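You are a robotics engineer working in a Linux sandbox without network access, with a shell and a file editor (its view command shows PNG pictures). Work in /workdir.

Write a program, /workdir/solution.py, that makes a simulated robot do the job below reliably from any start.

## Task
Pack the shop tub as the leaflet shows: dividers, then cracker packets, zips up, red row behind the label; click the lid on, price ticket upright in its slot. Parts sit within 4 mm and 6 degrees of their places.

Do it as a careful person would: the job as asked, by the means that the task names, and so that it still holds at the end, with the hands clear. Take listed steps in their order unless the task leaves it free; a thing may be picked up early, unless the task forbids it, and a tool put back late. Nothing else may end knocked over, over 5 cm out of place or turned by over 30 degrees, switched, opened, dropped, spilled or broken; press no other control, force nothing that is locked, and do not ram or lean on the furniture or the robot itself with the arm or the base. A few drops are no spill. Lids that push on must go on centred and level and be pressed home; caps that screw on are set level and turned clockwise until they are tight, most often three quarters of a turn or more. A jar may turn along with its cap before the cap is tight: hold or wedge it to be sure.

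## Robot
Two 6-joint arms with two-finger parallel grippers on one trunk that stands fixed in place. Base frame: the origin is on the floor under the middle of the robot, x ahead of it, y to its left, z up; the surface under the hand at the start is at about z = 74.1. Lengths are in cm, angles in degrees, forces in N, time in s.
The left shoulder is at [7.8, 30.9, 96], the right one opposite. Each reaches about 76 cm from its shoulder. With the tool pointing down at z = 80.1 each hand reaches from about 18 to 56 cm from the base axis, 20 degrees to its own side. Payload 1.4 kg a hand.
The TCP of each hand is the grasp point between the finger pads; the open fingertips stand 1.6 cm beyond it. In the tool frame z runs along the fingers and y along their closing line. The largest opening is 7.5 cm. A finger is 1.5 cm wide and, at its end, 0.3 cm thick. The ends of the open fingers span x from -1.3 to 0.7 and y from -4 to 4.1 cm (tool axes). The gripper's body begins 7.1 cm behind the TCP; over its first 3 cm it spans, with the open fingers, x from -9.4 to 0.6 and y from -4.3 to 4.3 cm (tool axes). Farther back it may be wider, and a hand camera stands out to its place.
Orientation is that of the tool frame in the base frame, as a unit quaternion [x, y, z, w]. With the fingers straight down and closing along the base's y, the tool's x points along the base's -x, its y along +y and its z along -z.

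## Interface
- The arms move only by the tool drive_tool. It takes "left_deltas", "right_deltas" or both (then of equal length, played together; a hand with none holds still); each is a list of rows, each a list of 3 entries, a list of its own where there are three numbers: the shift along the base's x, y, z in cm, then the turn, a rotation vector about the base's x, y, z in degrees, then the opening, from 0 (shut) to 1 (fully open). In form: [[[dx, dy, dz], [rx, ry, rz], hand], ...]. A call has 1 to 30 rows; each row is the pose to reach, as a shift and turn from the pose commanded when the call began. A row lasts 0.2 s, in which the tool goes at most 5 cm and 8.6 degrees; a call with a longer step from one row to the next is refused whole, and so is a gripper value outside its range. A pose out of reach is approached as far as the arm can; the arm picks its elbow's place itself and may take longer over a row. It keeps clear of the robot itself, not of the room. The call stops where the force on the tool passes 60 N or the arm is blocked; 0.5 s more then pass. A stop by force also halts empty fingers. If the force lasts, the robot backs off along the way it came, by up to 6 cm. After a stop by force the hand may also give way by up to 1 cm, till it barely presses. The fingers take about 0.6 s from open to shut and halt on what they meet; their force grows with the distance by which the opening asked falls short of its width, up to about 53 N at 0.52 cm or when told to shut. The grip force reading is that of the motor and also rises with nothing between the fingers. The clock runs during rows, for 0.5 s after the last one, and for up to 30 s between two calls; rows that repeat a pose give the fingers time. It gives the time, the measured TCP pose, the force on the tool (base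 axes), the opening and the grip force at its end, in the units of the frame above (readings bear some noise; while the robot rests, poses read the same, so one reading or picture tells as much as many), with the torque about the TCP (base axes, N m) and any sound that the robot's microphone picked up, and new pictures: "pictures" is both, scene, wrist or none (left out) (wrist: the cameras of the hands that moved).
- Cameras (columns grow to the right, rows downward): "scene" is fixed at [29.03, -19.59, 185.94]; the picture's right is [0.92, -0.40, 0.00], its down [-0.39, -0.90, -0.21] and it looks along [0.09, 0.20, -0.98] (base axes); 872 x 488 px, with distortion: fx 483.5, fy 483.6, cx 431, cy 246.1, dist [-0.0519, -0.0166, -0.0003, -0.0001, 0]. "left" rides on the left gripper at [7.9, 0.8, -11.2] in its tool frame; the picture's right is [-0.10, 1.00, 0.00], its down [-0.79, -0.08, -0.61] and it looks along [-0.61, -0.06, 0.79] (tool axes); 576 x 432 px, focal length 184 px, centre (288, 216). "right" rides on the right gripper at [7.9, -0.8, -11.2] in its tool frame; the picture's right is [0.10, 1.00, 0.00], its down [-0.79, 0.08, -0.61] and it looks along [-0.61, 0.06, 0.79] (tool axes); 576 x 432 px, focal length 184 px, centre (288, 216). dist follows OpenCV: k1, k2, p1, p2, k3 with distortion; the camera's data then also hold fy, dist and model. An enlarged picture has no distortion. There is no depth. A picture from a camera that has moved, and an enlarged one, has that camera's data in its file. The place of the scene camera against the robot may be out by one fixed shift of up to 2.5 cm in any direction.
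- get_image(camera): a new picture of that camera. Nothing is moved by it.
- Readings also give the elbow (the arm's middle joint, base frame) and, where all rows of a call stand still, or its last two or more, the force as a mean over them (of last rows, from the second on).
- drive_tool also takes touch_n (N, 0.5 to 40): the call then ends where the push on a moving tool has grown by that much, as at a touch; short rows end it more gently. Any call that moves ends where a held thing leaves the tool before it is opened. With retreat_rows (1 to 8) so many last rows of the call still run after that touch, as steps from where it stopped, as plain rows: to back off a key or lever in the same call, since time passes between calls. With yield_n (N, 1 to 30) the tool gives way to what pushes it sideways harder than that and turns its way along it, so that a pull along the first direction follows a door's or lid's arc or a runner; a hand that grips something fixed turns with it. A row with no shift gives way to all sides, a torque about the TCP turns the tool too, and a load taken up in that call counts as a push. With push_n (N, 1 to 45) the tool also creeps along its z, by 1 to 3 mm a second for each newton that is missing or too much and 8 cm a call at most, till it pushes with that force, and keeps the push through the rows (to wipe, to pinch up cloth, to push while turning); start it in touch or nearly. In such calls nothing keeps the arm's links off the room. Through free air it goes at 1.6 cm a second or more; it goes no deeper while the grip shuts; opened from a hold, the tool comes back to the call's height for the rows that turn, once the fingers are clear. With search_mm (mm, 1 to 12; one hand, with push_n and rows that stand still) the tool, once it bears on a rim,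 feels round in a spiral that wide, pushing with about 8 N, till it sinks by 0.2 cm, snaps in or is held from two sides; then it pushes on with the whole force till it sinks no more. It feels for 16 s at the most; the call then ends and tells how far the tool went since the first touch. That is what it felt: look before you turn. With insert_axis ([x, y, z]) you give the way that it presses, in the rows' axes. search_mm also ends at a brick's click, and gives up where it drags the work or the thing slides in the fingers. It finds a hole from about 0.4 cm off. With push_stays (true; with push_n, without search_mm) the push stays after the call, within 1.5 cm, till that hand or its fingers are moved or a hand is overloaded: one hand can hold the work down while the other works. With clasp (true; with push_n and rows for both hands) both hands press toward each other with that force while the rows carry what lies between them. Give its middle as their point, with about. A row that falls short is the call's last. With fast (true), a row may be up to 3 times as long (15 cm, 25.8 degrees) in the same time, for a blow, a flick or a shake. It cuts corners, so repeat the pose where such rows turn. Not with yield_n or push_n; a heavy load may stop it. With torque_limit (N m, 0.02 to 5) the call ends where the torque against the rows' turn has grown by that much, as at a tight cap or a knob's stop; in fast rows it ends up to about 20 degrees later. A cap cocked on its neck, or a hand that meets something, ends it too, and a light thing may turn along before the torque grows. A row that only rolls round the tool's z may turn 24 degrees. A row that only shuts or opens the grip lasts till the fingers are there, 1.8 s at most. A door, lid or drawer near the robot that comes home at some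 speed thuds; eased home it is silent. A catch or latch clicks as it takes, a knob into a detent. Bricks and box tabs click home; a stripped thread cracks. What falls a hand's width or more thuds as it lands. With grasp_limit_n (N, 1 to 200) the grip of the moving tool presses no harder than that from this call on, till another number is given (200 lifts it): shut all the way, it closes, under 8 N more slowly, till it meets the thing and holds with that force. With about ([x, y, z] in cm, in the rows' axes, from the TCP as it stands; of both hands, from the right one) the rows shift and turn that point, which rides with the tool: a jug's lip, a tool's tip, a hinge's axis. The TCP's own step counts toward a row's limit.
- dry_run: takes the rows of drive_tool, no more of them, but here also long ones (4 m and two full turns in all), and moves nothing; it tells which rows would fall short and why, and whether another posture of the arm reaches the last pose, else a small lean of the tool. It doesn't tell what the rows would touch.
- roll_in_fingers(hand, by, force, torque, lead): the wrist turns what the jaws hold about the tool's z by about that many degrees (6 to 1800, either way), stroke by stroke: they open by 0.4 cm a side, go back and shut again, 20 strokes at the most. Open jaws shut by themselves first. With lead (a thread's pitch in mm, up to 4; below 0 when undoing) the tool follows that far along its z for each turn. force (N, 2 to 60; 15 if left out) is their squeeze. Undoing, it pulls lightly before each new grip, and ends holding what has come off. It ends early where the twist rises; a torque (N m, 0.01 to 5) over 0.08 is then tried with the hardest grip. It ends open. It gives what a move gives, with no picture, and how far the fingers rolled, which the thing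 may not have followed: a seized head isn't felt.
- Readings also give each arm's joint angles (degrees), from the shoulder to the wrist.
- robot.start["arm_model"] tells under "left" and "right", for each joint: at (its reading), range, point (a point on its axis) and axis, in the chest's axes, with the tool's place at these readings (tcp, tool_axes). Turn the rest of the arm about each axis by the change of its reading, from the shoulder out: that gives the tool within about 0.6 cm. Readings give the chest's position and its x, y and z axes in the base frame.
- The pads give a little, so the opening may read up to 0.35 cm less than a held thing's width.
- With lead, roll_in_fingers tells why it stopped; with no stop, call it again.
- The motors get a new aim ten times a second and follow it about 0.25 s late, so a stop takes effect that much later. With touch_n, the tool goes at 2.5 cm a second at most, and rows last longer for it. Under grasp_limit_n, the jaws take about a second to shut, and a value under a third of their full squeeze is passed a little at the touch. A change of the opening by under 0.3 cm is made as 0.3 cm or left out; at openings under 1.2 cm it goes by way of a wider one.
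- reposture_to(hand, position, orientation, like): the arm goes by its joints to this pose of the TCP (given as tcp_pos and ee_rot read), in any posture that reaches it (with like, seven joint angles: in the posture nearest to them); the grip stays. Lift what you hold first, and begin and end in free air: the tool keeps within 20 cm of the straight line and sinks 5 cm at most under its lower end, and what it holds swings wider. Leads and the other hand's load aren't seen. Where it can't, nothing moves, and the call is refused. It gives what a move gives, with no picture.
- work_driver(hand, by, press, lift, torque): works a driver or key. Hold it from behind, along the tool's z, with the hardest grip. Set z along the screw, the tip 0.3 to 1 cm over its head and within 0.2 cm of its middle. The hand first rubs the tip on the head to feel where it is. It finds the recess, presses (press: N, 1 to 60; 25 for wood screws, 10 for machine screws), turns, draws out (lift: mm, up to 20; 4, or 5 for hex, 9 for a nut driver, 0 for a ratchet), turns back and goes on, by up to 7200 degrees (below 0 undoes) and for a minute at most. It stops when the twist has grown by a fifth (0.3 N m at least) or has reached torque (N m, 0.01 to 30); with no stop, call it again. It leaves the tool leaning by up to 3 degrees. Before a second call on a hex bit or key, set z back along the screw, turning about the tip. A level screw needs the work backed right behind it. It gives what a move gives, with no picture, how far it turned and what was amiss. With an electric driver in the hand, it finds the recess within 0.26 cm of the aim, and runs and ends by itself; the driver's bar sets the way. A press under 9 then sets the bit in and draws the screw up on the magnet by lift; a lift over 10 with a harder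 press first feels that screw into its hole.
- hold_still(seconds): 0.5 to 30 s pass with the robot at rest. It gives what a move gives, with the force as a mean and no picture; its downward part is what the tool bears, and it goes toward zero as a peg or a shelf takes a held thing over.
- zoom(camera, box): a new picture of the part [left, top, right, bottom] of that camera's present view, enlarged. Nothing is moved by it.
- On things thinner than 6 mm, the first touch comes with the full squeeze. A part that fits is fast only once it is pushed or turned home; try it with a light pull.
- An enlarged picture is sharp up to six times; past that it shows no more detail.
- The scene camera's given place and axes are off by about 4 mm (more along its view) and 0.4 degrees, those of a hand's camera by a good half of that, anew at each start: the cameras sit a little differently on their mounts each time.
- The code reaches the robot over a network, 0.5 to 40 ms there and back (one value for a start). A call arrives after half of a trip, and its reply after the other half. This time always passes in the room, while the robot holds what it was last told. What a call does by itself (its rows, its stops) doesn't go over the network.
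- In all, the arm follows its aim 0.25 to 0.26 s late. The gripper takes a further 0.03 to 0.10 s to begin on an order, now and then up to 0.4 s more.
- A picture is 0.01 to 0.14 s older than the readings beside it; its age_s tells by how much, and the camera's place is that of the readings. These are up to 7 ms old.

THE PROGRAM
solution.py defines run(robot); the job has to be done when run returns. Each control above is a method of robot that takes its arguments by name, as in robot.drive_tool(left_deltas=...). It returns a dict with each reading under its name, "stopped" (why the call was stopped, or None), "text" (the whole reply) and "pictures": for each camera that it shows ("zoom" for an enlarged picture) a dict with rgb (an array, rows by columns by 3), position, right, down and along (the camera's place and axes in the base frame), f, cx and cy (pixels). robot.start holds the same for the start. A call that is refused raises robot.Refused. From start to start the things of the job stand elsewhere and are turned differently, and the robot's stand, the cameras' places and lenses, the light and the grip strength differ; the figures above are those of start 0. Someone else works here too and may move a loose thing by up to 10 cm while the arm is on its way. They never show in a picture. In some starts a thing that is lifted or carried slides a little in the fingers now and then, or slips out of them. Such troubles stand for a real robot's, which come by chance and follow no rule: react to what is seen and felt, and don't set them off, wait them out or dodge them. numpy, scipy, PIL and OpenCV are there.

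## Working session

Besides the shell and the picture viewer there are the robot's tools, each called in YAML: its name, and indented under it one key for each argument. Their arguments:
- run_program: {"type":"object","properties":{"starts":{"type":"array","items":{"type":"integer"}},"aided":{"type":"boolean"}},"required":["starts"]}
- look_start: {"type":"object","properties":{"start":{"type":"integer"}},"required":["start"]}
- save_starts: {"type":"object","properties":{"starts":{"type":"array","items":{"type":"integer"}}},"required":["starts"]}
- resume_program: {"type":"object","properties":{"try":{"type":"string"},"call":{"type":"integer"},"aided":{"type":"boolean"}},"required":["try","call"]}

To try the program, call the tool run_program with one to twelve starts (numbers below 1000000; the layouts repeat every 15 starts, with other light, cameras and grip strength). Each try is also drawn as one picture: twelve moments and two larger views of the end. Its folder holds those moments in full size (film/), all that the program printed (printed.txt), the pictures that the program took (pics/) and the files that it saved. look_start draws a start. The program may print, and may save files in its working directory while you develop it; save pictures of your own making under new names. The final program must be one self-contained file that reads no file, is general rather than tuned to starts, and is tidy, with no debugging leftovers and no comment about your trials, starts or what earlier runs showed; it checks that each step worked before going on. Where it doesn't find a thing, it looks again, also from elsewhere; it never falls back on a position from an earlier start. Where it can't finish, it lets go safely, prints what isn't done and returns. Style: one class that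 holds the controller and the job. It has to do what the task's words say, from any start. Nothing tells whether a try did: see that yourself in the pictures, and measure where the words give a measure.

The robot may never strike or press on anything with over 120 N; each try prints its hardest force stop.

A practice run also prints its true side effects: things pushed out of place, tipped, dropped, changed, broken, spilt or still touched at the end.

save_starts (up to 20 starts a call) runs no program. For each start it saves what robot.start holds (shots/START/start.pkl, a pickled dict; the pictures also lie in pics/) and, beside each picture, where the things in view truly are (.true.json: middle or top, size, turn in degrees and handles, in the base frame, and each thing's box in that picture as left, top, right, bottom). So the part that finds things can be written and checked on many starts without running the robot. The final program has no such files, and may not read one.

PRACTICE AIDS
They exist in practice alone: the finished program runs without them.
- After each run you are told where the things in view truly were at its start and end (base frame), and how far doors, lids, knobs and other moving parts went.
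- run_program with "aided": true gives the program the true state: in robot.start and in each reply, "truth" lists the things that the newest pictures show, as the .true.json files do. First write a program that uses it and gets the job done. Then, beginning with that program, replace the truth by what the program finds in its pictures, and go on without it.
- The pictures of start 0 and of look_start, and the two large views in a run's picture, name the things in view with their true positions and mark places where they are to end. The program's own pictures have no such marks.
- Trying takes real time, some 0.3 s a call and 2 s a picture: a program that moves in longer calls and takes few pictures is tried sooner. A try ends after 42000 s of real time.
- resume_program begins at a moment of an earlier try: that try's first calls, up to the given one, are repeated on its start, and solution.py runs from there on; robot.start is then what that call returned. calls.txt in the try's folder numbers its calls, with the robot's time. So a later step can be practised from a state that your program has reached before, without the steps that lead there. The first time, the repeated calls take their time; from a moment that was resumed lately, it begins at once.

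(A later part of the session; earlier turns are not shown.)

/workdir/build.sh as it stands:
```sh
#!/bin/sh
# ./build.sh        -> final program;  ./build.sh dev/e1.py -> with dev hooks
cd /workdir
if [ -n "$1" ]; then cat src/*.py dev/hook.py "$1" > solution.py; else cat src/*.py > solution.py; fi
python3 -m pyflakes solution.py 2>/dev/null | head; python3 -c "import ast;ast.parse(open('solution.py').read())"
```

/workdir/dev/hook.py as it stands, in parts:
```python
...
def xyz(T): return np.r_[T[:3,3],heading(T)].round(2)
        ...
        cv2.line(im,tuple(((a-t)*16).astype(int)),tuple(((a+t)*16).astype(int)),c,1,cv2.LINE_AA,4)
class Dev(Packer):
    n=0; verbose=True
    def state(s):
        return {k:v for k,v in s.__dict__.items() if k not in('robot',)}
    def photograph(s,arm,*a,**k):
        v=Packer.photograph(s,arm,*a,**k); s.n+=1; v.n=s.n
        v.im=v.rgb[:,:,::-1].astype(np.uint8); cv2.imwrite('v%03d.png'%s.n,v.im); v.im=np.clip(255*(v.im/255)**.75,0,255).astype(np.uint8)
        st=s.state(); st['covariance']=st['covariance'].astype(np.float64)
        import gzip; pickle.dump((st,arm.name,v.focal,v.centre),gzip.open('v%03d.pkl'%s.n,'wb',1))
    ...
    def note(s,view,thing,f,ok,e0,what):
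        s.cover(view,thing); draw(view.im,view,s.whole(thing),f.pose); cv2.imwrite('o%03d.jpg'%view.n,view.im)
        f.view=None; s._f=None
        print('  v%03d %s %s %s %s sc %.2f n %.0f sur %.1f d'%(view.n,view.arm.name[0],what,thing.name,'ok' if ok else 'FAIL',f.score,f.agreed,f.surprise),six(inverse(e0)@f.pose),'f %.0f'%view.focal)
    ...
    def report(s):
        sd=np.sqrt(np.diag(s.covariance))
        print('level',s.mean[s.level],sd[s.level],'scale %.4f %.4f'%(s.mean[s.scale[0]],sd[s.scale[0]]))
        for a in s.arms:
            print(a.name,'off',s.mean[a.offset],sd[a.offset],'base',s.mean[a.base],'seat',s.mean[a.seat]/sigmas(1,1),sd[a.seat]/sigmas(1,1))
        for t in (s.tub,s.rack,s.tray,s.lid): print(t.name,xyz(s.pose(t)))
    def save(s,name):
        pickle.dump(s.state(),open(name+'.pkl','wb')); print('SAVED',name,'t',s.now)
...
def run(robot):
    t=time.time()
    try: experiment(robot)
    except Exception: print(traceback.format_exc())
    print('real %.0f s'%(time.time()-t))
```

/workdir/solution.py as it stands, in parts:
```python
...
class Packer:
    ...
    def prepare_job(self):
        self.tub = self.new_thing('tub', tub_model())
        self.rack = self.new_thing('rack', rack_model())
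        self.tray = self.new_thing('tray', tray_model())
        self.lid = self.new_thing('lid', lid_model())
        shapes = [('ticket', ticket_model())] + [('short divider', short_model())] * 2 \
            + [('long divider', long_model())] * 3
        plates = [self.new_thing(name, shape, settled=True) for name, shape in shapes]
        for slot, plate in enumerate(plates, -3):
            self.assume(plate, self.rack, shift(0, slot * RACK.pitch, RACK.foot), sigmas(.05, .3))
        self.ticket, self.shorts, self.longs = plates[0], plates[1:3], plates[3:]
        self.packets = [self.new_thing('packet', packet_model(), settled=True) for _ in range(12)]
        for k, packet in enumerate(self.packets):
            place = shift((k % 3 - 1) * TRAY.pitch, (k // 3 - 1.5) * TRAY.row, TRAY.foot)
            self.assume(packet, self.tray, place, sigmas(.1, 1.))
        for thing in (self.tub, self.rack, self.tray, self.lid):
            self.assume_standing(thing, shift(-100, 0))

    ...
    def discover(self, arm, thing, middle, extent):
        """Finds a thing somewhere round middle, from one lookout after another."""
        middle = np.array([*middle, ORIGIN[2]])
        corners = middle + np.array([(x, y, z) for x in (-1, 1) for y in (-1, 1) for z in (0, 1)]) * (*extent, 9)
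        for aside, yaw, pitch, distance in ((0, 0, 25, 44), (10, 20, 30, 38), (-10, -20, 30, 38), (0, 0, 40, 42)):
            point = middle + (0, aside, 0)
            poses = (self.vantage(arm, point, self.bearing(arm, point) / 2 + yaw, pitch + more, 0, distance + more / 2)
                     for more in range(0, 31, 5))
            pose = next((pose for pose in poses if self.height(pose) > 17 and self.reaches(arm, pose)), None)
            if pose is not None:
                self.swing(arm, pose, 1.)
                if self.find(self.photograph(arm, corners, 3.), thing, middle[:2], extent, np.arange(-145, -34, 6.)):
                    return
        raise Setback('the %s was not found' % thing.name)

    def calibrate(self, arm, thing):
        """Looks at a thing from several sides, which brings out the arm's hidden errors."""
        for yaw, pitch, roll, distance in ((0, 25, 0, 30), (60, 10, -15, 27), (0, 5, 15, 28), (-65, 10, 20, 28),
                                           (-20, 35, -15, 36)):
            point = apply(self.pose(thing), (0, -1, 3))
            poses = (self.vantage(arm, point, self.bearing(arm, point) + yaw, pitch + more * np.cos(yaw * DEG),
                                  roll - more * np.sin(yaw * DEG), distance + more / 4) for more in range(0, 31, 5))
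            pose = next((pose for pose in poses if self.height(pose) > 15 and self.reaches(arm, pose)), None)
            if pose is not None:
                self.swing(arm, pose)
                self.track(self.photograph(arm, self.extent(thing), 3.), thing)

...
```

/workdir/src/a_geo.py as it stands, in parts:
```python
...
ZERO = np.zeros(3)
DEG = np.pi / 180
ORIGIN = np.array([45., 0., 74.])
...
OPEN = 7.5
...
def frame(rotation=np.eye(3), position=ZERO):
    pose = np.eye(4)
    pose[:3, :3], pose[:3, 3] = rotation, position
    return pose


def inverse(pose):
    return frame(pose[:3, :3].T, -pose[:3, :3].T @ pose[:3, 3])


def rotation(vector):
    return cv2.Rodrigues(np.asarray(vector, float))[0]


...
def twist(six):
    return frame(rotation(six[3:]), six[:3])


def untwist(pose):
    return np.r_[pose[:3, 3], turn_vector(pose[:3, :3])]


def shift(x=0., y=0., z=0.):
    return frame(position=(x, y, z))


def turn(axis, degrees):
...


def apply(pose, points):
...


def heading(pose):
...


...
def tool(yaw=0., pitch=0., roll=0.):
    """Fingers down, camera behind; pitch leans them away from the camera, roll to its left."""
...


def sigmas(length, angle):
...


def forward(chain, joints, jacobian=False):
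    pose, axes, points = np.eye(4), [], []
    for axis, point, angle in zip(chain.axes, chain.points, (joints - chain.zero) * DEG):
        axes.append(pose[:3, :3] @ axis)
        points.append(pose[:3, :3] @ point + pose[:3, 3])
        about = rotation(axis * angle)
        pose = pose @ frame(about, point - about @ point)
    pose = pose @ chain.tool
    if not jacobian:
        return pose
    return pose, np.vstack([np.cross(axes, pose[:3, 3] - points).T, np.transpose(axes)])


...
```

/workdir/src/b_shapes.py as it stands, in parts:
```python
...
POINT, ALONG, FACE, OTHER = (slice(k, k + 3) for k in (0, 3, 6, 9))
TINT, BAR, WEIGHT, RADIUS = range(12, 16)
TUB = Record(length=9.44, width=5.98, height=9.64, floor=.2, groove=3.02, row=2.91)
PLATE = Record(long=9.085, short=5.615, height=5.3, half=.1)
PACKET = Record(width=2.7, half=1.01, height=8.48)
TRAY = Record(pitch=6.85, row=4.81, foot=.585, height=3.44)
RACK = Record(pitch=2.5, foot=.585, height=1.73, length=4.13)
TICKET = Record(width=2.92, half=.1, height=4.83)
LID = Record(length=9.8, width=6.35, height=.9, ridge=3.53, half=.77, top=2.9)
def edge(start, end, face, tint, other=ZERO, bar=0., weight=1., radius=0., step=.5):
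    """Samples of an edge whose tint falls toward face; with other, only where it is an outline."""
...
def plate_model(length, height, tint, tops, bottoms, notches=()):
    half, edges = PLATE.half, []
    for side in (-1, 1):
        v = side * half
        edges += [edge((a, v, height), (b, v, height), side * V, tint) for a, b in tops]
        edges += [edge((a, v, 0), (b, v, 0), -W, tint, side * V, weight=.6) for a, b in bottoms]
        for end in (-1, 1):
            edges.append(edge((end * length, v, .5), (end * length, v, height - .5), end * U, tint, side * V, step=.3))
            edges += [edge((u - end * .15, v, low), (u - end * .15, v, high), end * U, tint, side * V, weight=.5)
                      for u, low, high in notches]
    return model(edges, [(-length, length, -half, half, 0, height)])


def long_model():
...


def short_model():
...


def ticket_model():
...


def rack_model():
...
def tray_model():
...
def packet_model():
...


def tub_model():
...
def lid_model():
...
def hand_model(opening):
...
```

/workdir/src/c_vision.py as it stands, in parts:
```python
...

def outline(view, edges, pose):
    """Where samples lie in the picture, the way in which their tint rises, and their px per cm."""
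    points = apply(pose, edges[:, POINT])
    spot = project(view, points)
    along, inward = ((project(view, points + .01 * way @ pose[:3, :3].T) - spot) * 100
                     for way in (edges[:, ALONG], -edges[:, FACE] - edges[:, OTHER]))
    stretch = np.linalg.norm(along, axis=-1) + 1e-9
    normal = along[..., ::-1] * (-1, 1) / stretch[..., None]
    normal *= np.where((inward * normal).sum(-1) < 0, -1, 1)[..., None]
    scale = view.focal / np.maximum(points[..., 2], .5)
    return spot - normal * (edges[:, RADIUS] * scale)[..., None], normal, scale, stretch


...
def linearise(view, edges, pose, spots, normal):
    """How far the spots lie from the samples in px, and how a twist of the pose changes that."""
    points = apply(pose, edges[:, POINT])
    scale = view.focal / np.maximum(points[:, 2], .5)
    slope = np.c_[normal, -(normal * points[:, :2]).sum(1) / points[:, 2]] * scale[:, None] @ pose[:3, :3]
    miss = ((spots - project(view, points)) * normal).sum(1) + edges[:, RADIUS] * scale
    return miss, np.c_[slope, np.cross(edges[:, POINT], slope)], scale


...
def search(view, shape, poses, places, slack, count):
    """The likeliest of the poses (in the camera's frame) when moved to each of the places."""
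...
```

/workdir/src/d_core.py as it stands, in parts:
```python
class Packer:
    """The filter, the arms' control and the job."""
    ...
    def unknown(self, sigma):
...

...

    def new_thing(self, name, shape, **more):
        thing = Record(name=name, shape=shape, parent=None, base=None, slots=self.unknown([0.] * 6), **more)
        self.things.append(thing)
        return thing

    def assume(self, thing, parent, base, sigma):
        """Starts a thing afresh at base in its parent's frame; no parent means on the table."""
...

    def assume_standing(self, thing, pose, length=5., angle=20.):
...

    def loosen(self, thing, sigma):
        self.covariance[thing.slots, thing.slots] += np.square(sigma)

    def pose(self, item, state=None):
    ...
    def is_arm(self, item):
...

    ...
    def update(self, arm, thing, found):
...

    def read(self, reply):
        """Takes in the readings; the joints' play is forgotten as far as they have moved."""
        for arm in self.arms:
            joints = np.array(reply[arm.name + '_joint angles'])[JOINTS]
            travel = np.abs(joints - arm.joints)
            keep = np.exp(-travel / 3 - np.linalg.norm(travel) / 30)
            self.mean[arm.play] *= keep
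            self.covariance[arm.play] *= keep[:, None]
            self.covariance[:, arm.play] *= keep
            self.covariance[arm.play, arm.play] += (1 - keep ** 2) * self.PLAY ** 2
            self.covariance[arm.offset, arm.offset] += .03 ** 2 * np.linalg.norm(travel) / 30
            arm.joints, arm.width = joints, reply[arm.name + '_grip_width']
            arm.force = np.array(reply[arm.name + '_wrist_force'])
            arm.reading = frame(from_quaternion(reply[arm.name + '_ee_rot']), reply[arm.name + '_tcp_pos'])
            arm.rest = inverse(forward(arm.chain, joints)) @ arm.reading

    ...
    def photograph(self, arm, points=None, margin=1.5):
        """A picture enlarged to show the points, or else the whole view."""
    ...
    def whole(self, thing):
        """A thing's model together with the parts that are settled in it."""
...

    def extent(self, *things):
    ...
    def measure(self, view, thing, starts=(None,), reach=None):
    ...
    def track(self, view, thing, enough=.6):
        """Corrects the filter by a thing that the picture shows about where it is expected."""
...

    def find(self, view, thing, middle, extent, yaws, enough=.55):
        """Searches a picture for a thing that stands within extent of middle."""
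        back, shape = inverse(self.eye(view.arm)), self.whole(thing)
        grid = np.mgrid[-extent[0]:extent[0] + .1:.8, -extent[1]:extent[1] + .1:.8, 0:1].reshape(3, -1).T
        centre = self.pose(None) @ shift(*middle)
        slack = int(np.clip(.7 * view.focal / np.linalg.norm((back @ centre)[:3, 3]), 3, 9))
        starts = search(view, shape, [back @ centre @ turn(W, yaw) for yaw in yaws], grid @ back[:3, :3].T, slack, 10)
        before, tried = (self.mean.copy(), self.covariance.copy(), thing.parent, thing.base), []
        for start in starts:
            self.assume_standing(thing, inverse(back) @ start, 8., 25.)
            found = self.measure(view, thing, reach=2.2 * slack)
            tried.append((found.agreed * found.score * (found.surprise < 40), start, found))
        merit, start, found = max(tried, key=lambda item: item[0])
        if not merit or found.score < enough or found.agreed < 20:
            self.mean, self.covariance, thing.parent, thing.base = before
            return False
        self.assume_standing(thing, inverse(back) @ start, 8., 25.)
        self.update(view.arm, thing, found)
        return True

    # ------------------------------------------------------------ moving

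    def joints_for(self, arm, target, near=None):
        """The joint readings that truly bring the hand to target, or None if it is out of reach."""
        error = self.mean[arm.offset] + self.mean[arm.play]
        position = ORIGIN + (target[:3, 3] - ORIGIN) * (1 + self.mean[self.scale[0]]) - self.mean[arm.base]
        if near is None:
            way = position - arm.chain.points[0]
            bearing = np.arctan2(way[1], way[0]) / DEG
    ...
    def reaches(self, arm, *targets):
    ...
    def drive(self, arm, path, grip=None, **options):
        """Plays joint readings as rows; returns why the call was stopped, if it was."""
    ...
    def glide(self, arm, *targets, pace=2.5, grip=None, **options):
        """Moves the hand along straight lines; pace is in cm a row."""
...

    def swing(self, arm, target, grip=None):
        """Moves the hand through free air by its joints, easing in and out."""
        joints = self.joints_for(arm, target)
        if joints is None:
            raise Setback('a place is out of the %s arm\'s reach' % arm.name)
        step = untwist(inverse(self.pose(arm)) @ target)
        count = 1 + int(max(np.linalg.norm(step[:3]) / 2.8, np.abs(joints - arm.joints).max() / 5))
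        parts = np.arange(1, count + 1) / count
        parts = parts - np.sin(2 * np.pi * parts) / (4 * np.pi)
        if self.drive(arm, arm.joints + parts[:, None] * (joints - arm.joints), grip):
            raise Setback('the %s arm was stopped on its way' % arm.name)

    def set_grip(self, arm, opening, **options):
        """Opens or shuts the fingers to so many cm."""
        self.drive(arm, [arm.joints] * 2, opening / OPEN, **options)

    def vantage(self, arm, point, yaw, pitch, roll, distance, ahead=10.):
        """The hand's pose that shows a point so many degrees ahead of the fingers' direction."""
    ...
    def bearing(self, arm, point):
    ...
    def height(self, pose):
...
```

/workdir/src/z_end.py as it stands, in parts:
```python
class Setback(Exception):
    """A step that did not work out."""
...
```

```bash
cd /workdir; python3 - <<'EOF'
import re
def sub(f,a,b,n=1):
    s=open(f).read(); assert a in s,(f,a); open(f,'w').write(s.replace(a,b,n))
# thin tops as centre line + radius, blur aware
sub('src/b_shapes.py',"edges += [edge((a, v, height), (b, v, height), side * V, tint) for a, b in tops]","edges += [edge((a, 0, height), (b, 0, height), side * V, tint, radius=.085) for a, b in tops]")
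sub('src/c_vision.py',"    return spot - normal * (edges[:, RADIUS] * scale)[..., None], normal, scale, stretch","    return spot - normal * bulge(edges, scale)[:, None], normal, scale, stretch")
sub('src/c_vision.py',".sum(1) + edges[:, RADIUS] * scale",".sum(1) + bulge(edges, scale)")
sub('src/c_vision.py',"def outline(view",'''def bulge(edges, scale):
    """How many px a rounded or thin edge shows beside its middle line; blur widens the thinnest."""
    return np.hypot(edges[:, RADIUS] * scale, .9 * (edges[:, RADIUS] > 0))


def outline(view''')
s=open('src/d_core.py').read()
a=s.index("    def find(self"); b=s.index("    # ------------------------------------------------------------ moving")
s=s[:a]+'''    def candidate(self, view, thing, middle, extent, yaws):
        """The best fit of a thing that stands within extent of middle, and its pose; changes nothing."""
        eye, shape = self.eye(view.arm), self.whole(thing)
        grid = np.mgrid[-extent[0]:extent[0] + .1:.8, -extent[1]:extent[1] + .1:.8, 0:1].reshape(3, -1).T
        centre = inverse(eye) @ self.pose(None) @ shift(*middle)
        slack = int(np.clip(.6 * view.focal / np.linalg.norm(centre[:3, 3]), 2, 9))
        starts = search(view, shape, [centre @ turn(W, yaw) for yaw in yaws], grid @ eye[:3, :3], slack, 10)
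        before = self.mean.copy(), self.covariance.copy(), thing.parent, thing.base

        def attempt(start):
            self.assume_standing(thing, eye @ start, 8., 25.)
            return self.measure(view, thing, reach=2.2 * slack)

        def best(fits):
            return max(fits, key=lambda found: found.agreed * found.score * (found.surprise < 40))

        found = best(map(attempt, starts))
        found = best([found, *(attempt(found.pose @ shift(way * u, way * v)) for u, v in thing.repeats
                               for way in (-1, 1))])
        self.mean, self.covariance, thing.parent, thing.base = before
        return found, eye @ found.pose

    def find(self, arm, thing, middle, extent, yaws, enough=.6):
        """Searches the camera's view for a standing thing, then an enlargement of the likeliest place."""
        corners = np.array([(x, y, z) for x in (-1, 1) for y in (-1, 1) for z in (0, 1)])
        view = self.photograph(arm, apply(self.pose(None) @ shift(*middle), corners * (*extent, 9)), 5.)
        _, pose = self.candidate(view, thing, middle, extent, yaws)
        view = self.photograph(arm, apply(pose, self.whole(thing).edges[:, POINT]), 4.)
        found, pose = self.candidate(view, thing, pose[:2, 3], (4.8, 4.8), heading(pose) + np.arange(-16, 17, 4))
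        if found.score < enough or found.agreed < 20 or found.surprise > 40:
            return False
        self.assume_standing(thing, pose, 8., 25.)
        self.update(arm, thing, found)
        return True

'''+s[b:]
s=s.replace('''    def loosen(self, thing, sigma):
        self.covariance[thing.slots, thing.slots] += np.square(sigma)
''','''    def loosen(self, thing, sigma, pivot=ZERO):
        lever = np.eye(6)
        lever[:3, 3:] = np.cross(pivot, np.eye(3)).T
        self.covariance[np.ix_(thing.slots, thing.slots)] += lever * np.square(sigma) @ lever.T
''')
s=s.replace('''    def new_thing(self, name, shape, **more):
        thing = Record(name=name, shape=shape, parent=None, base=None, slots=self.unknown([0.] * 6), **more)
''','''    def new_thing(self, name, shape, hull, repeats=()):
        """hull is the box to keep clear of; repeats are the steps at which the thing looks the same."""
        thing = Record(name=name, shape=shape, hull=np.reshape(hull, (3, 2)), repeats=repeats, parent=None, base=None,
                       settled=True, slots=self.unknown([0.] * 6))
''')
a=s.index("    def swing(self"); b=s.index("    def set_grip(")
s=s[:a]+'''    def carried(self, arm):
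        return next((thing for thing in self.things if thing.parent is arm), None)

    def probes(self, arm, opening):
        """Points on the outside of a hand, its camera and its load, in the tool's frame."""
        boxes = [*hand_model(opening).blocks[:-1], ((-9.4, .8), (-5, 5), (-12, -7)), ((5.5, 10), (-3, 3), (-14, -9.9))]
        points = [box_points(np.array(box)) for box in boxes]
        load = self.carried(arm)
        if load is not None:
            points.append(apply(self.in_hand(load), box_points(load.hull)))
        return np.vstack(points)

    def in_hand(self, thing):
        return thing.base @ twist(self.mean[thing.slots])

    def room(self, points, ignore=()):
        """How far the points stay from the table and the things on it."""
        least = points[:, 2].min() - self.pose(None)[2, 3]
        for thing in self.things:
            if not self.is_arm(thing.parent) and not any(thing is other for other in ignore):
                local = apply(inverse(self.pose(thing)), points)
                least = min(least, np.maximum(thing.hull[:, 0] - local, local - thing.hull[:, 1]).max(1).min())
        return least

    def pose_at(self, arm, joints):
        now, arm.joints = arm.joints, joints
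        pose, arm.joints = self.pose(arm), now
        return pose

    def raised(self, arm, pose, rise):
        """Joints for a pose lifted by rise, with the fingers leant outward as far as the reach asks."""
        across = rotation(W * self.bearing(arm, pose[:3, 3]) * DEG) @ V
        for lean in range(0, 41, 5):
            joints = self.joints_for(arm, frame(rotation(-across * lean * DEG) @ pose[:3, :3], pose[:3, 3] + rise * W))
            if joints is not None:
                return joints
        return None

    def travel(self, arm, target, opening=None):
        """Moves the hand through free air by its joints, in as low an arch as clears everything."""
        goal, start = self.joints_for(arm, target), self.pose(arm)
        if goal is None:
            raise Setback('a place is out of the %s arm\\'s reach' % arm.name)
        probes, best = self.probes(arm, max(arm.width, opening or 0)), None
        ends = min(self.room(apply(pose, probes)) for pose in (start, target))
        for rise in (0, 2, 4, 7, 10):
            stops = [self.raised(arm, pose, rise) for pose in (start, target)] if rise else []
            path = [arm.joints]
            for stop in [joints for joints in stops if joints is not None] + [goal]:
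                count = 1 + int(np.abs(stop - path[-1]).max() / 4)
                path += list(np.linspace(path[-1], stop, count + 1)[1:])
            middle = path[len(path) // 4:-(len(path) // 4) or None]
            room = min(self.room(apply(self.pose_at(arm, joints), probes)) - needed
                       for part, needed in ((path, min(ends - .2, 1.5)), (middle, min(ends + .5, 1.5)))
                       for joints in part)
            if best is None or room > best[0] + .05:
                best = room, path
            if room >= 0:
                break
        path = best[1]
        path = path[1:-1] + [(path[-2] + 3 * goal) / 4, goal]
        if self.drive(arm, path, None if opening is None else opening / OPEN):
            raise Setback('the %s arm was stopped on its way' % arm.name)

'''+s[b:]
open('src/d_core.py','w').write(s)
sub('src/a_geo.py',"def forward(chain",'''def box_points(box):
    """A lattice over a box that is given as three (low, high) pairs."""
    axes = [np.linspace(low, high, 2 + int((high - low) / 2.5)) for low, high in box]
    return np.stack(np.meshgrid(*axes), -1).reshape(-1, 3)


def forward(chain''')
s=open('dev/hook.py').read()
a=s.index("    def find(s"); b=s.index("    def read(s")
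s=s[:a]+'''    def candidate(s,view,thing,*a,**k):
        t=time.time(); f,p=Packer.candidate(s,view,thing,*a,**k); s.note(view,thing,f,True,f.pose,'cand %.1fs %s'%(time.time()-t,xyz(p))); return f,p
'''+s[b:]
s=s.replace("class Dev(","_print=print; _log=[]\ndef print(*a,**k):\n    if not _log: _log.append(open('log.txt','w'))\n    _print(*a,file=_log[0],flush=True)\ndef say(*a): print(*a); _print(*a)\nclass Dev(")
s=s.replace("except Exception: print(traceback.format_exc())","except Exception: say(traceback.format_exc()[-900:])").replace("    print('real %","    say('real %")
open('dev/hook.py','w').write(s)
EOF
cat > src/e_job.py <<'EOF'

    # ------------------------------------------------------------ survey

    def prepare_job(self):
        def upright(length, width, height):
            return -length, length, -width, width, 0, height

        self.tub = self.new_thing('tub', tub_model(), upright(TUB.length, TUB.width, TUB.height))
        self.rack = self.new_thing('rack', rack_model(), (-RACK.length, RACK.length, -8.4, 5.9, 0, RACK.height),
                                   [(0, RACK.pitch), (1.5, 0)])
        self.tray = self.new_thing('tray', tray_model(), upright(10.45, 8.85, TRAY.height),
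                                   [(0, TRAY.row), (TRAY.pitch, 0)])
        self.lid = self.new_thing('lid', lid_model(), upright(LID.length, LID.width, LID.top))
        self.ticket = self.new_thing('ticket', ticket_model(), upright(TICKET.width, TICKET.half, TICKET.height))
        self.shorts = [self.new_thing('short divider', short_model(), upright(PLATE.short, PLATE.half, PLATE.height))
                       for _ in range(2)]
        self.longs = [self.new_thing('long divider', long_model(), upright(PLATE.long, PLATE.half, PLATE.height))
                      for _ in range(3)]
        self.packets = [self.new_thing('packet', packet_model(), upright(PACKET.width, PACKET.half, PACKET.height))
                        for _ in range(12)]
        for slot, plate in enumerate([self.ticket, *self.shorts, *self.longs], -3):
            self.assume(plate, self.rack, shift(0, slot * RACK.pitch, RACK.foot), sigmas(.05, .3))
        for k, packet in enumerate(self.packets):
            place = shift((k % 3 - 1) * TRAY.pitch, (k // 3 - 1.5) * TRAY.row, TRAY.foot)
            self.assume(packet, self.tray, place, sigmas(.1, 1.))
        for thing in (self.tub, self.rack, self.tray, self.lid):
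            self.assume_standing(thing, shift(-100, 0))

    def park(self, arm):
        """Takes a hand out of the other's way, to where its camera overlooks the packing place."""
        self.travel(arm, shift(25, 28 * arm.side, 97) @ tool(-35 * arm.side, 32), OPEN)

    def discover(self, arm, thing, middle, extent, yaws=np.arange(-145, -34, 6.)):
        """Finds a thing somewhere round middle, from one lookout after another."""
        for aside, yaw, pitch, distance in ((0, 0, 20, 42), (8, 20, 25, 38), (-8, -20, 25, 38), (0, 0, 40, 42)):
            point = np.array([middle[0] - 3, middle[1] + aside, ORIGIN[2]])
            poses = (self.vantage(arm, point, self.bearing(arm, point) / 2 + yaw, pitch + more, 0, distance + more / 2)
                     for more in range(0, 31, 5))
            pose = next((pose for pose in poses if self.height(pose) > 17 and self.reaches(arm, pose)), None)
            if pose is not None:
                self.travel(arm, pose, OPEN)
                if self.find(arm, thing, middle, extent, yaws):
                    return
        raise Setback('the %s was not found' % thing.name)

    def calibrate(self, arm, thing):
        """Looks at a thing from several sides, which brings out the arm's hidden errors."""
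        for yaw, pitch, roll, distance in ((0, 25, 0, 30), (60, 10, -15, 27), (0, 5, 15, 28), (-65, 10, 20, 28),
                                           (-20, 35, -15, 36)):
            point = apply(self.pose(thing), (0, -1, 3))
            poses = (self.vantage(arm, point, self.bearing(arm, point) + yaw, pitch + more * np.cos(yaw * DEG),
                                  roll - more * np.sin(yaw * DEG), distance + more / 4) for more in range(0, 31, 5))
            pose = next((pose for pose in poses if self.height(pose) > 15 and self.reaches(arm, pose)), None)
            if pose is not None:
                self.travel(arm, pose)
                self.locate(arm, thing)

    def survey(self):
        for arm in self.arms:
            self.park(arm)
        self.discover(self.right, self.tray, (50, -27), (14, 22))
        self.calibrate(self.right, self.tray)
        self.discover(self.right, self.tub, (55, 0), (12, 20))
        self.park(self.right)
        self.discover(self.left, self.rack, (50, 32), (16, 24))
        self.calibrate(self.left, self.rack)
        self.discover(self.left, self.lid, (70, 35), (17, 21))
        self.discover(self.left, self.tub, (55, 0), (12, 20))

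    def locate(self, arm, thing):
        """Looks at a standing thing again; searches for it if it is no longer where it was."""
        if self.track(self.photograph(arm, self.extent(thing)), thing):
            return
        pose = self.pose(thing)
        around = pose[:2, 3], (12, 12), heading(pose) + np.arange(-42, 43, 6)
        if not self.find(arm, thing, *around):
            self.discover(arm, thing, *around)

    # ------------------------------------------------------------ taking and carrying

    def approach(self, arm, stand, choose, rise, opening):
        """Hovers over the grasp that choose() gives in the frame of stand, until a look confirms it."""
        for _ in range(5):
            grasp = choose()
            before = self.pose(stand) @ grasp
            self.travel(arm, shift(z=rise) @ before if self.reaches(arm, shift(z=rise) @ before)
                        else self.pose_at(arm, self.raised(arm, before, rise)), opening)
            self.locate(arm, stand)
            miss = self.pose(arm)[:3, 3] - rise * W - (self.pose(stand) @ grasp)[:3, 3]
            if np.linalg.norm(miss) < 1. and self.reaches(arm, self.pose(stand) @ grasp):
                return grasp
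        raise Setback('the %s does not stay in its place' % stand.name)

    def hold(self, arm, thing, grasp):
        """Notes that a thing is in the hand; the pads leave it loose in their own plane."""
        thing.settled = False
        self.assume(thing, arm, inverse(grasp), np.zeros(6))
        self.loosen(thing, sigmas((.25, .05, .25), (.7, 2., .7)), grasp[:3, 3])

    def fetch_tub(self):
        """Brings the tub by an end wall to where both hands reach all of it."""
        tub, goal = self.tub, self.pose(None) @ shift(37.5, -1) @ turn(W, -90)

        def grasps(arm):
            for pitch in range(15, 46, 5):
                for v in (0, -2, -3.5):
                    grasp = shift(-arm.side * (TUB.length - .1), v, TUB.height - .9) @ tool(90, pitch)
                    if self.reaches(arm, *(shift(z=rise) @ pose @ grasp for pose in (self.pose(tub), goal)
                                           for rise in (0, 2))):
                        yield grasp

        arm = self.left
        grasp = self.approach(arm, tub, lambda: next(grasps(arm)), 5., 3.)
        self.glide(arm, shift(z=3) @ self.pose(tub) @ grasp)
        self.glide(arm, self.pose(tub) @ grasp, touch_n=12)
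        self.set_grip(arm, 0, grasp_limit_n=20)
        start = self.pose(arm)
        self.assume(tub, arm, inverse(grasp), sigmas(.3, 2.))
        self.glide(arm, shift(z=.7) @ start, shift(z=.7) @ goal @ grasp, pace=1.5)
        self.track(self.photograph(arm, self.extent(tub)), tub)
        self.glide(arm, goal @ inverse(self.in_hand(tub)), pace=.5)
        self.set_grip(arm, 3.)
        self.assume_standing(tub, self.pose(tub), .5, 3.)
        self.glide(arm, shift(z=5) @ self.pose(arm))
        self.locate(arm, tub)
        self.locate(self.right, tub)

    def take_plate(self, arm, plate, height):
        def choose():
            for roll in (0, 3, -3, 6, -6, 9, -9):
                for flip in (0, 180):
                    for pitch in (15, 20, 10, 5, 25):
                        grasp = plate.base @ shift(z=height - .3) @ tool(flip, pitch, roll)
                        if self.reaches(arm, *(shift(z=rise) @ self.pose(self.rack) @ grasp for rise in (0, 2.5))):
                            plate.grasp = shift(z=height - .3) @ tool(flip, pitch)
                            return grasp
            raise Setback('the %s is out of reach' % plate.name)

        grasp = self.approach(arm, self.rack, choose, 5., 1.6)
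        self.glide(arm, shift(z=2.5) @ self.pose(self.rack) @ grasp)
        self.glide(arm, self.pose(self.rack) @ grasp, touch_n=12)
        self.set_grip(arm, 0, grasp_limit_n=200)
        self.hold(arm, plate, plate.grasp)
        lifted = self.pose(arm)
        self.glide(arm, shift(z=2.5) @ lifted, self.pose_at(arm, self.raised(arm, lifted, 7.)))

    def align(self, arm, part, goal, tolerance):
        """Brings a held part to goal in the tub's frame, by looking with both cameras."""
        other = self.left if arm is self.right else self.right
        for _ in range(4):
            for eye in (other, arm):
                view = self.photograph(eye, self.extent(self.tub, part), 1.)
                self.track(view, self.tub)
                self.track(view, part)
            miss = untwist(inverse(self.pose(self.tub) @ goal) @ self.pose(part))
            print('miss', miss / sigmas(1, 1), 'in hand', self.mean[part.slots] / sigmas(1, 1))
            if (np.abs(miss) < tolerance).all():
                return
            self.glide(arm, self.pose(self.tub) @ goal @ inverse(self.in_hand(part)))

    def seat_divider(self, plate, place):
        arm = self.left
        self.take_plate(arm, plate, PLATE.height)
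        hover = shift(z=TUB.height + .8)
        place = next(pose for pose in (place, place @ turn(W, 180))
                     if self.reaches(arm, self.pose(self.tub) @ hover @ pose @ plate.grasp))
        self.travel(arm, self.pose(self.tub) @ hover @ place @ plate.grasp)
        self.align(arm, plate, hover @ place, sigmas((.1, .15, .4), (2, 1, 1.5)))
        self.glide(arm, self.pose(self.tub) @ shift(z=PLATE.height + .7) @ place @ inverse(self.in_hand(plate)), touch_n=8)
        self.align(arm, plate, shift(z=PLATE.height + .7) @ place, sigmas((.1, .1, .4), (2, 1, 1.)))
        self.glide(arm, self.pose(self.tub) @ place @ inverse(self.in_hand(plate)), touch_n=8)
        self.align(arm, plate, place, np.ones(6) * 9)
        self.set_grip(arm, 1.2)
        self.assume(plate, self.tub, place, sigmas((.15, .05, .3), (.5, 2, .5)))
        self.glide(arm, shift(z=8) @ self.pose(arm))
        for eye in (arm, self.right):
            view = self.photograph(eye, self.extent(self.tub), 1.)
            self.track(view, self.tub)
            self.track(view, plate)
            print('seated', self.mean[plate.slots] / sigmas(1, 1))
        plate.settled = True
EOF
cat > dev/e1.py <<'EOF'
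def experiment(robot):
    s=Dev(robot); s.survey(); s.report(); s.save('survey')
    s.fetch_tub(); s.report(); s.save('tub')
    for k,p in enumerate(s.shorts):
        s.seat_divider(p,shift((1-2*k)*TUB.groove,0,TUB.floor)@turn(W,90)); s.save('short%d'%k)
    for k,p in enumerate(s.longs):
        s.seat_divider(p,shift(0,(1-k)*TUB.row,TUB.floor)); s.save('long%d'%k)
    s.report()
EOF
./build.sh dev/e1.py
```

```text
(no output)
```

run_program:
  starts: [0]

```text
start 0: the program ran to its end; ended at 220 s after 176 calls; force stops 0; side effects: none; picture: runs/010_start0/film.png
truly, at the start (base frame, cm): shop tub middle [52.2, 3.5, 78.8], turned -78.0 degrees; red cracker packet middle [49.8, -26.6, 78.8], turned -62.0 degrees; red cracker packet middle [55.0, -16.4, 78.8], turned -62.0 degrees; red cracker packet middle [48.8, -34.6, 78.8], turned -62.0 degrees; orange cracker packet middle [42.7, -22.9, 78.8], turned -62.0 degrees; orange cracker packet middle [61.1, -28.1, 78.8], turned -62.0 degrees; orange cracker packet middle [53.9, -24.4, 78.8], turned -62.0 degrees; green cracker packet middle [50.9, -18.6, 78.8], turned -62.0 degrees; green cracker packet middle [45.7, -28.7, 78.8], turned -62.0 degrees; green cracker packet middle [57.0, -30.3, 78.8], turned -62.0 degrees; white cracker packet middle [58.0, -22.3, 78.8], turned -62.0 degrees; white cracker packet middle [46.8, -20.8, 78.8], turned -62.0 degrees; white cracker packet middle [52.9, -32.4, 78.8], turned -62.0 degrees; short divider middle [42.7, 33.9, 77.2], turned -127.0 degrees; short divider middle [44.6, 32.5, 77.2], turned -127.0 degrees; long divider middle [46.5, 31.0, 77.2], turned -127.0 degrees
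truly, at the end (base frame, cm): shop tub middle [37.7, -0.8, 78.8], turned -90.0 degrees; red cracker packet middle [49.8, -26.6, 78.8], turned -62.0 degrees; red cracker packet middle [55.0, -16.4, 78.8], turned -62.0 degrees; red cracker packet middle [48.8, -34.6, 78.8], turned -62.0 degrees; orange cracker packet middle [42.7, -22.9, 78.8], turned -62.0 degrees; orange cracker packet middle [61.1, -28.1, 78.8], turned -62.0 degrees; orange cracker packet middle [53.9, -24.4, 78.8], turned -62.0 degrees; green cracker packet middle [50.9, -18.6, 78.8], turned -62.0 degrees; green cracker packet middle [45.7, -28.7, 78.8], turned -62.0 degrees; green cracker packet middle [57.0, -30.3, 78.8], turned -62.0 degrees; white cracker packet middle [58.0, -22.3, 78.8], turned -62.0 degrees; white cracker packet middle [46.8, -20.8, 78.8], turned -62.0 degrees; white cracker packet middle [52.9, -32.4, 78.8], turned -62.0 degrees; short divider middle [37.6, -3.7, 77.0], turned -180.0 degrees; short divider middle [37.7, 2.2, 77.0], turned -180.0 degrees; long divider middle [40.5, -0.7, 77.0], turned 89.0 degrees
real 272 s
```

```bash
cd /workdir; L=runs/010_start0/log.txt; grep -v '^t' $L | sed -n '1,200p' | cut -c1-150 | awk '/SAVED survey/{f=1} f' | head -75; grep -E 'touch_n|limit' $L | cut -c1-190 | head -22
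```

```text
SAVED survey t 68.3
  v021 l track tub ok sc 0.83 n 180 sur 2.0 d [ 0.11 -0.1   0.21  0.19 -0.2  -0.07] f 358
  v022 l track tub ok sc 0.82 n 158 sur 0.3 d [0.06 0.01 0.18 0.07 0.16 0.19] f 316
  v023 l track tub ok sc 0.84 n 182 sur 1.7 d [-0.08 -0.09  0.14 -0.07 -0.39  0.06] f 349
  v024 r track tub ok sc 0.87 n 173 sur 2.2 d [-0.48 -1.43 -0.27 -0.3   0.08 -0.47] f 829
level [0.08] [0.67] scale -0.0323 0.0042
left off [ 0.35  0.01 -0.16  0.58  0.57  3.47] [0.67 0.3  0.51 0.51 0.2  0.41] base [ 0.13  0.   -0.04] seat [-0.1  -0.03  0.05  0.04 -0.    0.04] [0.
right off [-0.    0.24  0.01  3.38  1.67 -1.49] [0.69 0.28 0.66 0.72 0.24 0.48] base [ 1.07 -0.27 -0.08] seat [-0.05 -0.06  0.1   0.02 -0.12 -0.08] [0
rack [  46.61   31.68   74.08 -127.32]
lid [ 75.51  33.07  74.08 -70.6 ]
SAVED tub t 82.8
  v025 l track rack ok sc 0.81 n 414 sur 0.8 d [-0.06 -0.18 -0.01 -0.16  0.06  0.12] f 340
  v026 r track tub ok sc 0.87 n 165 sur 0.1 d [-0.01 -0.   -0.    0.01  0.02  0.02] f 780
  v026 r track short divider ok sc 0.87 n 46 sur 0.5 d [-0.11 -0.01 -0.18 -0.19  0.14 -0.11] f 780
  v027 l track tub ok sc 0.90 n 194 sur 1.3 d [ 0.11 -0.04  0.12 -0.05 -0.23  0.04] f 358
  v027 l track short divider ok sc 0.94 n 38 sur 0.9 d [ 0.05  0.09  0.04  0.19 -0.09  0.16] f 358
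miss [ 0.05 -0.08 -0.38 -0.29  0.05 -0.1 ] in hand [-0.05  0.03  0.01  0.09  0.08 -0.03]
  v028 r track tub ok sc 0.78 n 145 sur 2.0 d [ 0.    0.02  0.   -0.01  0.01 -0.  ] f 884
  v028 r track short divider ok sc 0.86 n 54 sur 0.6 d [ 0.06 -0.02 -0.09 -0.15  0.03 -0.08] f 884
  v029 l track tub ok sc 0.92 n 190 sur 2.9 d [-0.01  0.05  0.01 -0.07 -0.08  0.15] f 301
  v029 l track short divider ok sc 0.93 n 39 sur 0.1 d [ 0.    0.01  0.01  0.08 -0.01  0.  ] f 301
miss [-0.03  0.22  0.13  0.12  0.07 -0.16] in hand [-0.06  0.03  0.02  0.11  0.16  0.02]
  v030 r track tub ok sc 0.83 n 155 sur 1.0 d [ 0.    0.01  0.   -0.01  0.    0.03] f 884
  v030 r track short divider ok sc 0.84 n 52 sur 0.7 d [ 0.01  0.02 -0.04 -0.01  0.03 -0.03] f 884
  v031 l track tub ok sc 0.89 n 185 sur 3.6 d [-0.09 -0.02 -0.05 -0.06  0.12  0.02] f 301
  v031 l track short divider ok sc 0.95 n 40 sur 0.1 d [ 0.    0.01  0.    0.05  0.   -0.01] f 301
miss [-0.03  0.05 -0.04  0.03  0.03 -0.05] in hand [-0.04  0.03  0.01  0.11  0.17  0.02]
  v032 r track tub ok sc 0.87 n 153 sur 1.1 d [-0.01  0.01  0.01 -0.01 -0.    0.03] f 884
  v032 r track short divider ok sc 0.68 n 41 sur 0.4 d [ 0.01  0.01 -0.08 -0.05 -0.02  0.  ] f 884
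  v033 l track tub ok sc 0.91 n 155 sur 1.9 d [ 0.09 -0.07  0.09 -0.06 -0.1   0.01] f 229
  v033 l track short divider ok sc 0.75 n 26 sur 0.0 d [ 0.    0.    0.    0.01  0.   -0.  ] f 229
miss [ 0.02  0.05  0.4   0.06  0.04 -0.16] in hand [-0.03  0.03  0.    0.12  0.16 -0.  ]
  v034 l track tub ok sc 0.91 n 194 sur 1.0 d [ 0.    0.07  0.12  0.08 -0.1   0.12] f 349
  v034 l track short divider ok sc 0.70 n 49 sur 0.6 d [ 0.02  0.04  0.01 -0.16  0.19 -0.04] f 349
seated [ 0.02  0.03  0.01 -0.14  0.18 -0.04]
  v035 r track tub ok sc 0.87 n 166 sur 0.7 d [-0.    0.    0.01 -0.   -0.    0.02] f 884
  v035 r track short divider ok sc 0.74 n 53 sur 0.2 d [-0.01  0.01  0.08  0.1  -0.32  0.  ] f 884
seated [ 0.01  0.03  0.09 -0.05 -0.14 -0.03]
SAVED short0 t 105.7
  v036 l track rack ok sc 0.81 n 371 sur 1.0 d [ 0.18 -0.07 -0.11 -0.18 -0.16 -0.18] f 340
  v037 r track tub ok sc 0.86 n 215 sur 0.5 d [-0.    0.    0.   -0.   -0.    0.01] f 737
  v037 r track short divider ok sc 0.88 n 29 sur 0.0 d [-0.02 -0.03 -0.01 -0.11  0.26  0.02] f 737
  v038 l track tub ok sc 0.71 n 202 sur 0.5 d [ 0.03  0.05 -0.01 -0.03 -0.11  0.07] f 368
  v038 l track short divider ok sc 0.90 n 37 sur 0.2 d [ 0.    0.04  0.01  0.12  0.04 -0.09] f 368
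miss [ 0.02  0.04  0.23 -0.02  0.11  0.17] in hand [-0.06  0.02 -0.01  0.06  0.32 -0.06]
  v039 r track tub ok sc 0.82 n 211 sur 0.2 d [-0.    0.    0.    0.   -0.    0.01] f 884
  v039 r track short divider ok sc 0.78 n 34 sur 0.1 d [-0.03 -0.01  0.02 -0.03 -0.01  0.03] f 884
  v040 l track tub ok sc 0.75 n 206 sur 1.5 d [ 0.11 -0.07  0.06 -0.02 -0.11 -0.07] f 324
  v040 l track short divider ok sc 0.90 n 37 sur 0.1 d [-0.    0.01  0.    0.05  0.02 -0.03] f 324
miss [ 0.07  0.01 -0.1  -0.05  0.09  0.11] in hand [-0.05  0.02 -0.01  0.08  0.21 -0.1 ]
  v041 r track tub ok sc 0.78 n 186 sur 0.1 d [ 0.    0.    0.    0.   -0.01  0.01] f 884
  v041 r track short divider FAIL sc 0.60 n 25 sur 0.4 d [ 0.    0.04 -0.06  0.01 -0.01 -0.04] f 884
  v042 l track tub ok sc 0.68 n 160 sur 0.8 d [ 0.04  0.01  0.05 -0.03 -0.13  0.15] f 225
  v042 l track short divider ok sc 0.65 n 22 sur 0.0 d [ 0.    0.    0.   -0.    0.01 -0.01] f 225
miss [-0.04 -0.11  0.16 -0.22  0.09  0.07] in hand [-0.05  0.02 -0.01  0.08  0.22 -0.11]
  v043 l track tub ok sc 0.70 n 200 sur 1.0 d [ 0.13 -0.01  0.05  0.03 -0.16  0.1 ] f 358
  v043 l track short divider ok sc 0.75 n 55 sur 1.2 d [-0.02 -0.04 -0.02  0.4  -0.22 -0.09] f 358
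seated [-0.02 -0.03 -0.03  0.38 -0.21 -0.08]
  v044 r track tub ok sc 0.81 n 200 sur 0.1 d [ 0.    0.    0.    0.   -0.01  0.  ] f 884
  v044 r track short divider ok sc 0.79 n 43 sur 0.1 d [-0.02  0.    0.09  0.02  0.09 -0.  ] f 884
seated [-0.04 -0.03  0.07  0.4  -0.12 -0.08]
SAVED short1 t 126.8
  v045 l track rack ok sc 0.82 n 309 sur 0.3 d [ 0.1  -0.07 -0.05 -0.12 -0.11 -0.04] f 340
  v046 r track tub ok sc 0.77 n 227 sur 0.2 d [ 0. -0. -0.  0. -0. -0.] f 698
  v046 r track long divider ok sc 0.95 n 38 sur 0.1 d [-0.02 -0.02 -0.1  -0.05 -0.05  0.1 ] f 698
  v047 l track tub ok sc 0.65 n 211 sur 3.1 d [ 0.23  0.03  0.13 -0.05 -0.46  0.27] f 288
  v047 l track long divider ok sc 0.63 n 37 sur 0.7 d [ 0.11 -0.   -0.02  0.08 -0.17  0.43] f 288
miss [ 0.11  0.08  0.06 -0.03 -0.36  0.33] in hand [-0.06 -0.02  0.02  0.01  0.26  0.63]
  v048 r track tub ok sc 0.76 n 222 sur 0.1 d [ 0.  0. -0.  0. -0. -0.] f 737
  v048 r track long divider ok sc 0.92 n 39 sur 0.4 d [ 0.01  0.01 -0.02  0.04 -0.13  0.01] f 737
  v049 l track tub ok sc 0.67 n 217 sur 1.9 d [-0.04 -0.01 -0.05 -0.05 -0.    0.06] f 288
  v049 l track long divider ok sc 0.63 n 37 sur 0.1 d [ 0.01  0.   -0.    0.03 -0.    0.02] f 288
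miss [-0.01 -0.01 -0.14 -0.12 -0.01 -0.11] in hand [-0.05 -0.01 -0.    0.07  0.18  0.61]
  v050 r track tub FAIL sc 0.44 n 122 sur 0.1 d [ 0. -0. -0.  0. -0.  0.] f 829
  v050 r track long divider ok sc 0.86 n 60 sur 0.1 d [ 0.01  0.01 -0.01  0.01 -0.08 -0.05] f 829
t74.1 l [50.67 12.72 82.92] err [ 0.01  0.05  0.02  0.01 -0.37 -0.24] w 3.06 F [-0.1 -0.5  0.1] {'touch_n': 12} 
t76.9 l [50.65 12.78 82.83] err [-0.02  0.06 -0.09 -0.02  0.11  0.11] w 0.25 F [ 0.   0.  -0.6] {'grasp_limit_n': 20} 
t89.0 l [42.63 34.77 79.7 ] err [ 0.01 -0.    0.02 -0.05 -0.18  0.06] w 1.63 F [ 0.7 -0.2  0.2] {'touch_n': 12} 
t90.1 l [42.58 34.73 79.64] err [-0.05 -0.05 -0.06  0.38  0.3  -0.04] w 0.12 F [-1.4 -0.6  0.9] {'grasp_limit_n': 200} 
t98.8 l [37.48 -4.38 85.5 ] err [ 0.13 -0.17  0.13 -0.18 -0.04 -0.05] w 0.12 F [-0.3  0.8  0.4] {'touch_n': 8} 
t103.0 l [37.28 -4.3  79.82] err [-0.08 -0.12  0.47 -0.12 -0.03 -0.18] w 0.12 F [ 0.5 -0.8  0.3] {'touch_n': 8} 
t112.2 l [44.56 33.27 79.64] err [-0.05 -0.01  0.03 -0.11 -0.01 -0.01] w 1.61 F [-0.8 -0.1  0.6] {'touch_n': 12} 
t113.4 l [44.51 33.25 79.58] err [-0.05 -0.02 -0.06  0.2  -0.16  0.  ] w 0.12 F [1.3 0.4 2.5] {'grasp_limit_n': 200} 
t120.9 l [37.23  1.74 85.18] err [-0.17 -0.08 -0.07  0.04 -0.11  0.06] w 0.12 F [0.  0.4 0.2] {'touch_n': 8} 
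t124.0 l [37.42  1.89 79.45] err [ 0.06  0.08  0.18  0.15 -0.09  0.24] w 0.12 F [-0.5 -0.1  0.4] {'touch_n': 8} 
t133.0 l [46.61 31.8  79.59] err [ 0.    0.   -0.02  0.22  0.26 -0.03] w 1.61 F [-0.2  0.1  0.5] {'touch_n': 12} 
t133.9 l [46.64 31.86 79.57] err [ 0.03  0.05 -0.02  0.1   0.05  0.01] w 0.09 F [-0.1  0.9  0.6] {'grasp_limit_n': 200} 
t145.8 l [40.48 -1.47 85.31] err [ 0.17 -0.26 -0.    0.18  0.03 -0.13] w 0.09 F [-0.1  1.7 -0.4] {'touch_n': 8} 
t151.6 l [40.27 -1.17 79.86] err [-0.04  0.04  0.43 -0.04 -0.19 -0.01] w 0.09 F [ 0.  -0.8 -0.3] {'touch_n': 8} 
t164.1 l [48.62 30.47 79.46] err [ 0.03  0.14 -0.15 -0.02  0.34  0.13] w 1.59 F [-1.8  0.   0. ] {'touch_n': 12} 
t165.3 l [48.65 30.5  79.49] err [ 0.02  0.03  0.03 -0.    0.   -0.  ] w 0.09 F [-1.3  1.2 -1.1] {'grasp_limit_n': 200} 
t178.3 l [37.39 -1.25 85.05] err [ 0.03 -0.01 -0.12  0.03 -0.01 -0.23] w 0.09 F [0.7 0.4 0.5] {'touch_n': 8} 
t181.7 l [37.29 -1.29 79.43] err [-0.08 -0.06  0.17  0.   -0.03 -0.13] w 0.09 F [1.1 0.6 5.6] {'touch_n': 8} 
t195.2 l [50.49 28.75 79.95] err [-0.1  -0.08  0.3  -0.02 -0.06 -0.07] w 1.59 F [ 0.8 -0.4  0.3] {'touch_n': 12} 
t196.3 l [50.5  28.77 79.82] err [ 0.01  0.01 -0.12 -0.27  0.24  0.26] w 0.09 F [-0.4  0.  -0.1] {'grasp_limit_n': 200} 
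t209.3 l [34.48 -1.13 85.86] err [-0.   -0.07  0.34 -0.09 -0.06  0.03] w 0.09 F [1.  0.7 0.6] {'touch_n': 8} 
t216.2 l [34.4  -1.16 79.68] err [-0.08 -0.12  0.11 -0.04 -0.05 -0.15] w 0.09 F [ 0.4 -0.5  3.9] {'touch_n': 8} 
```

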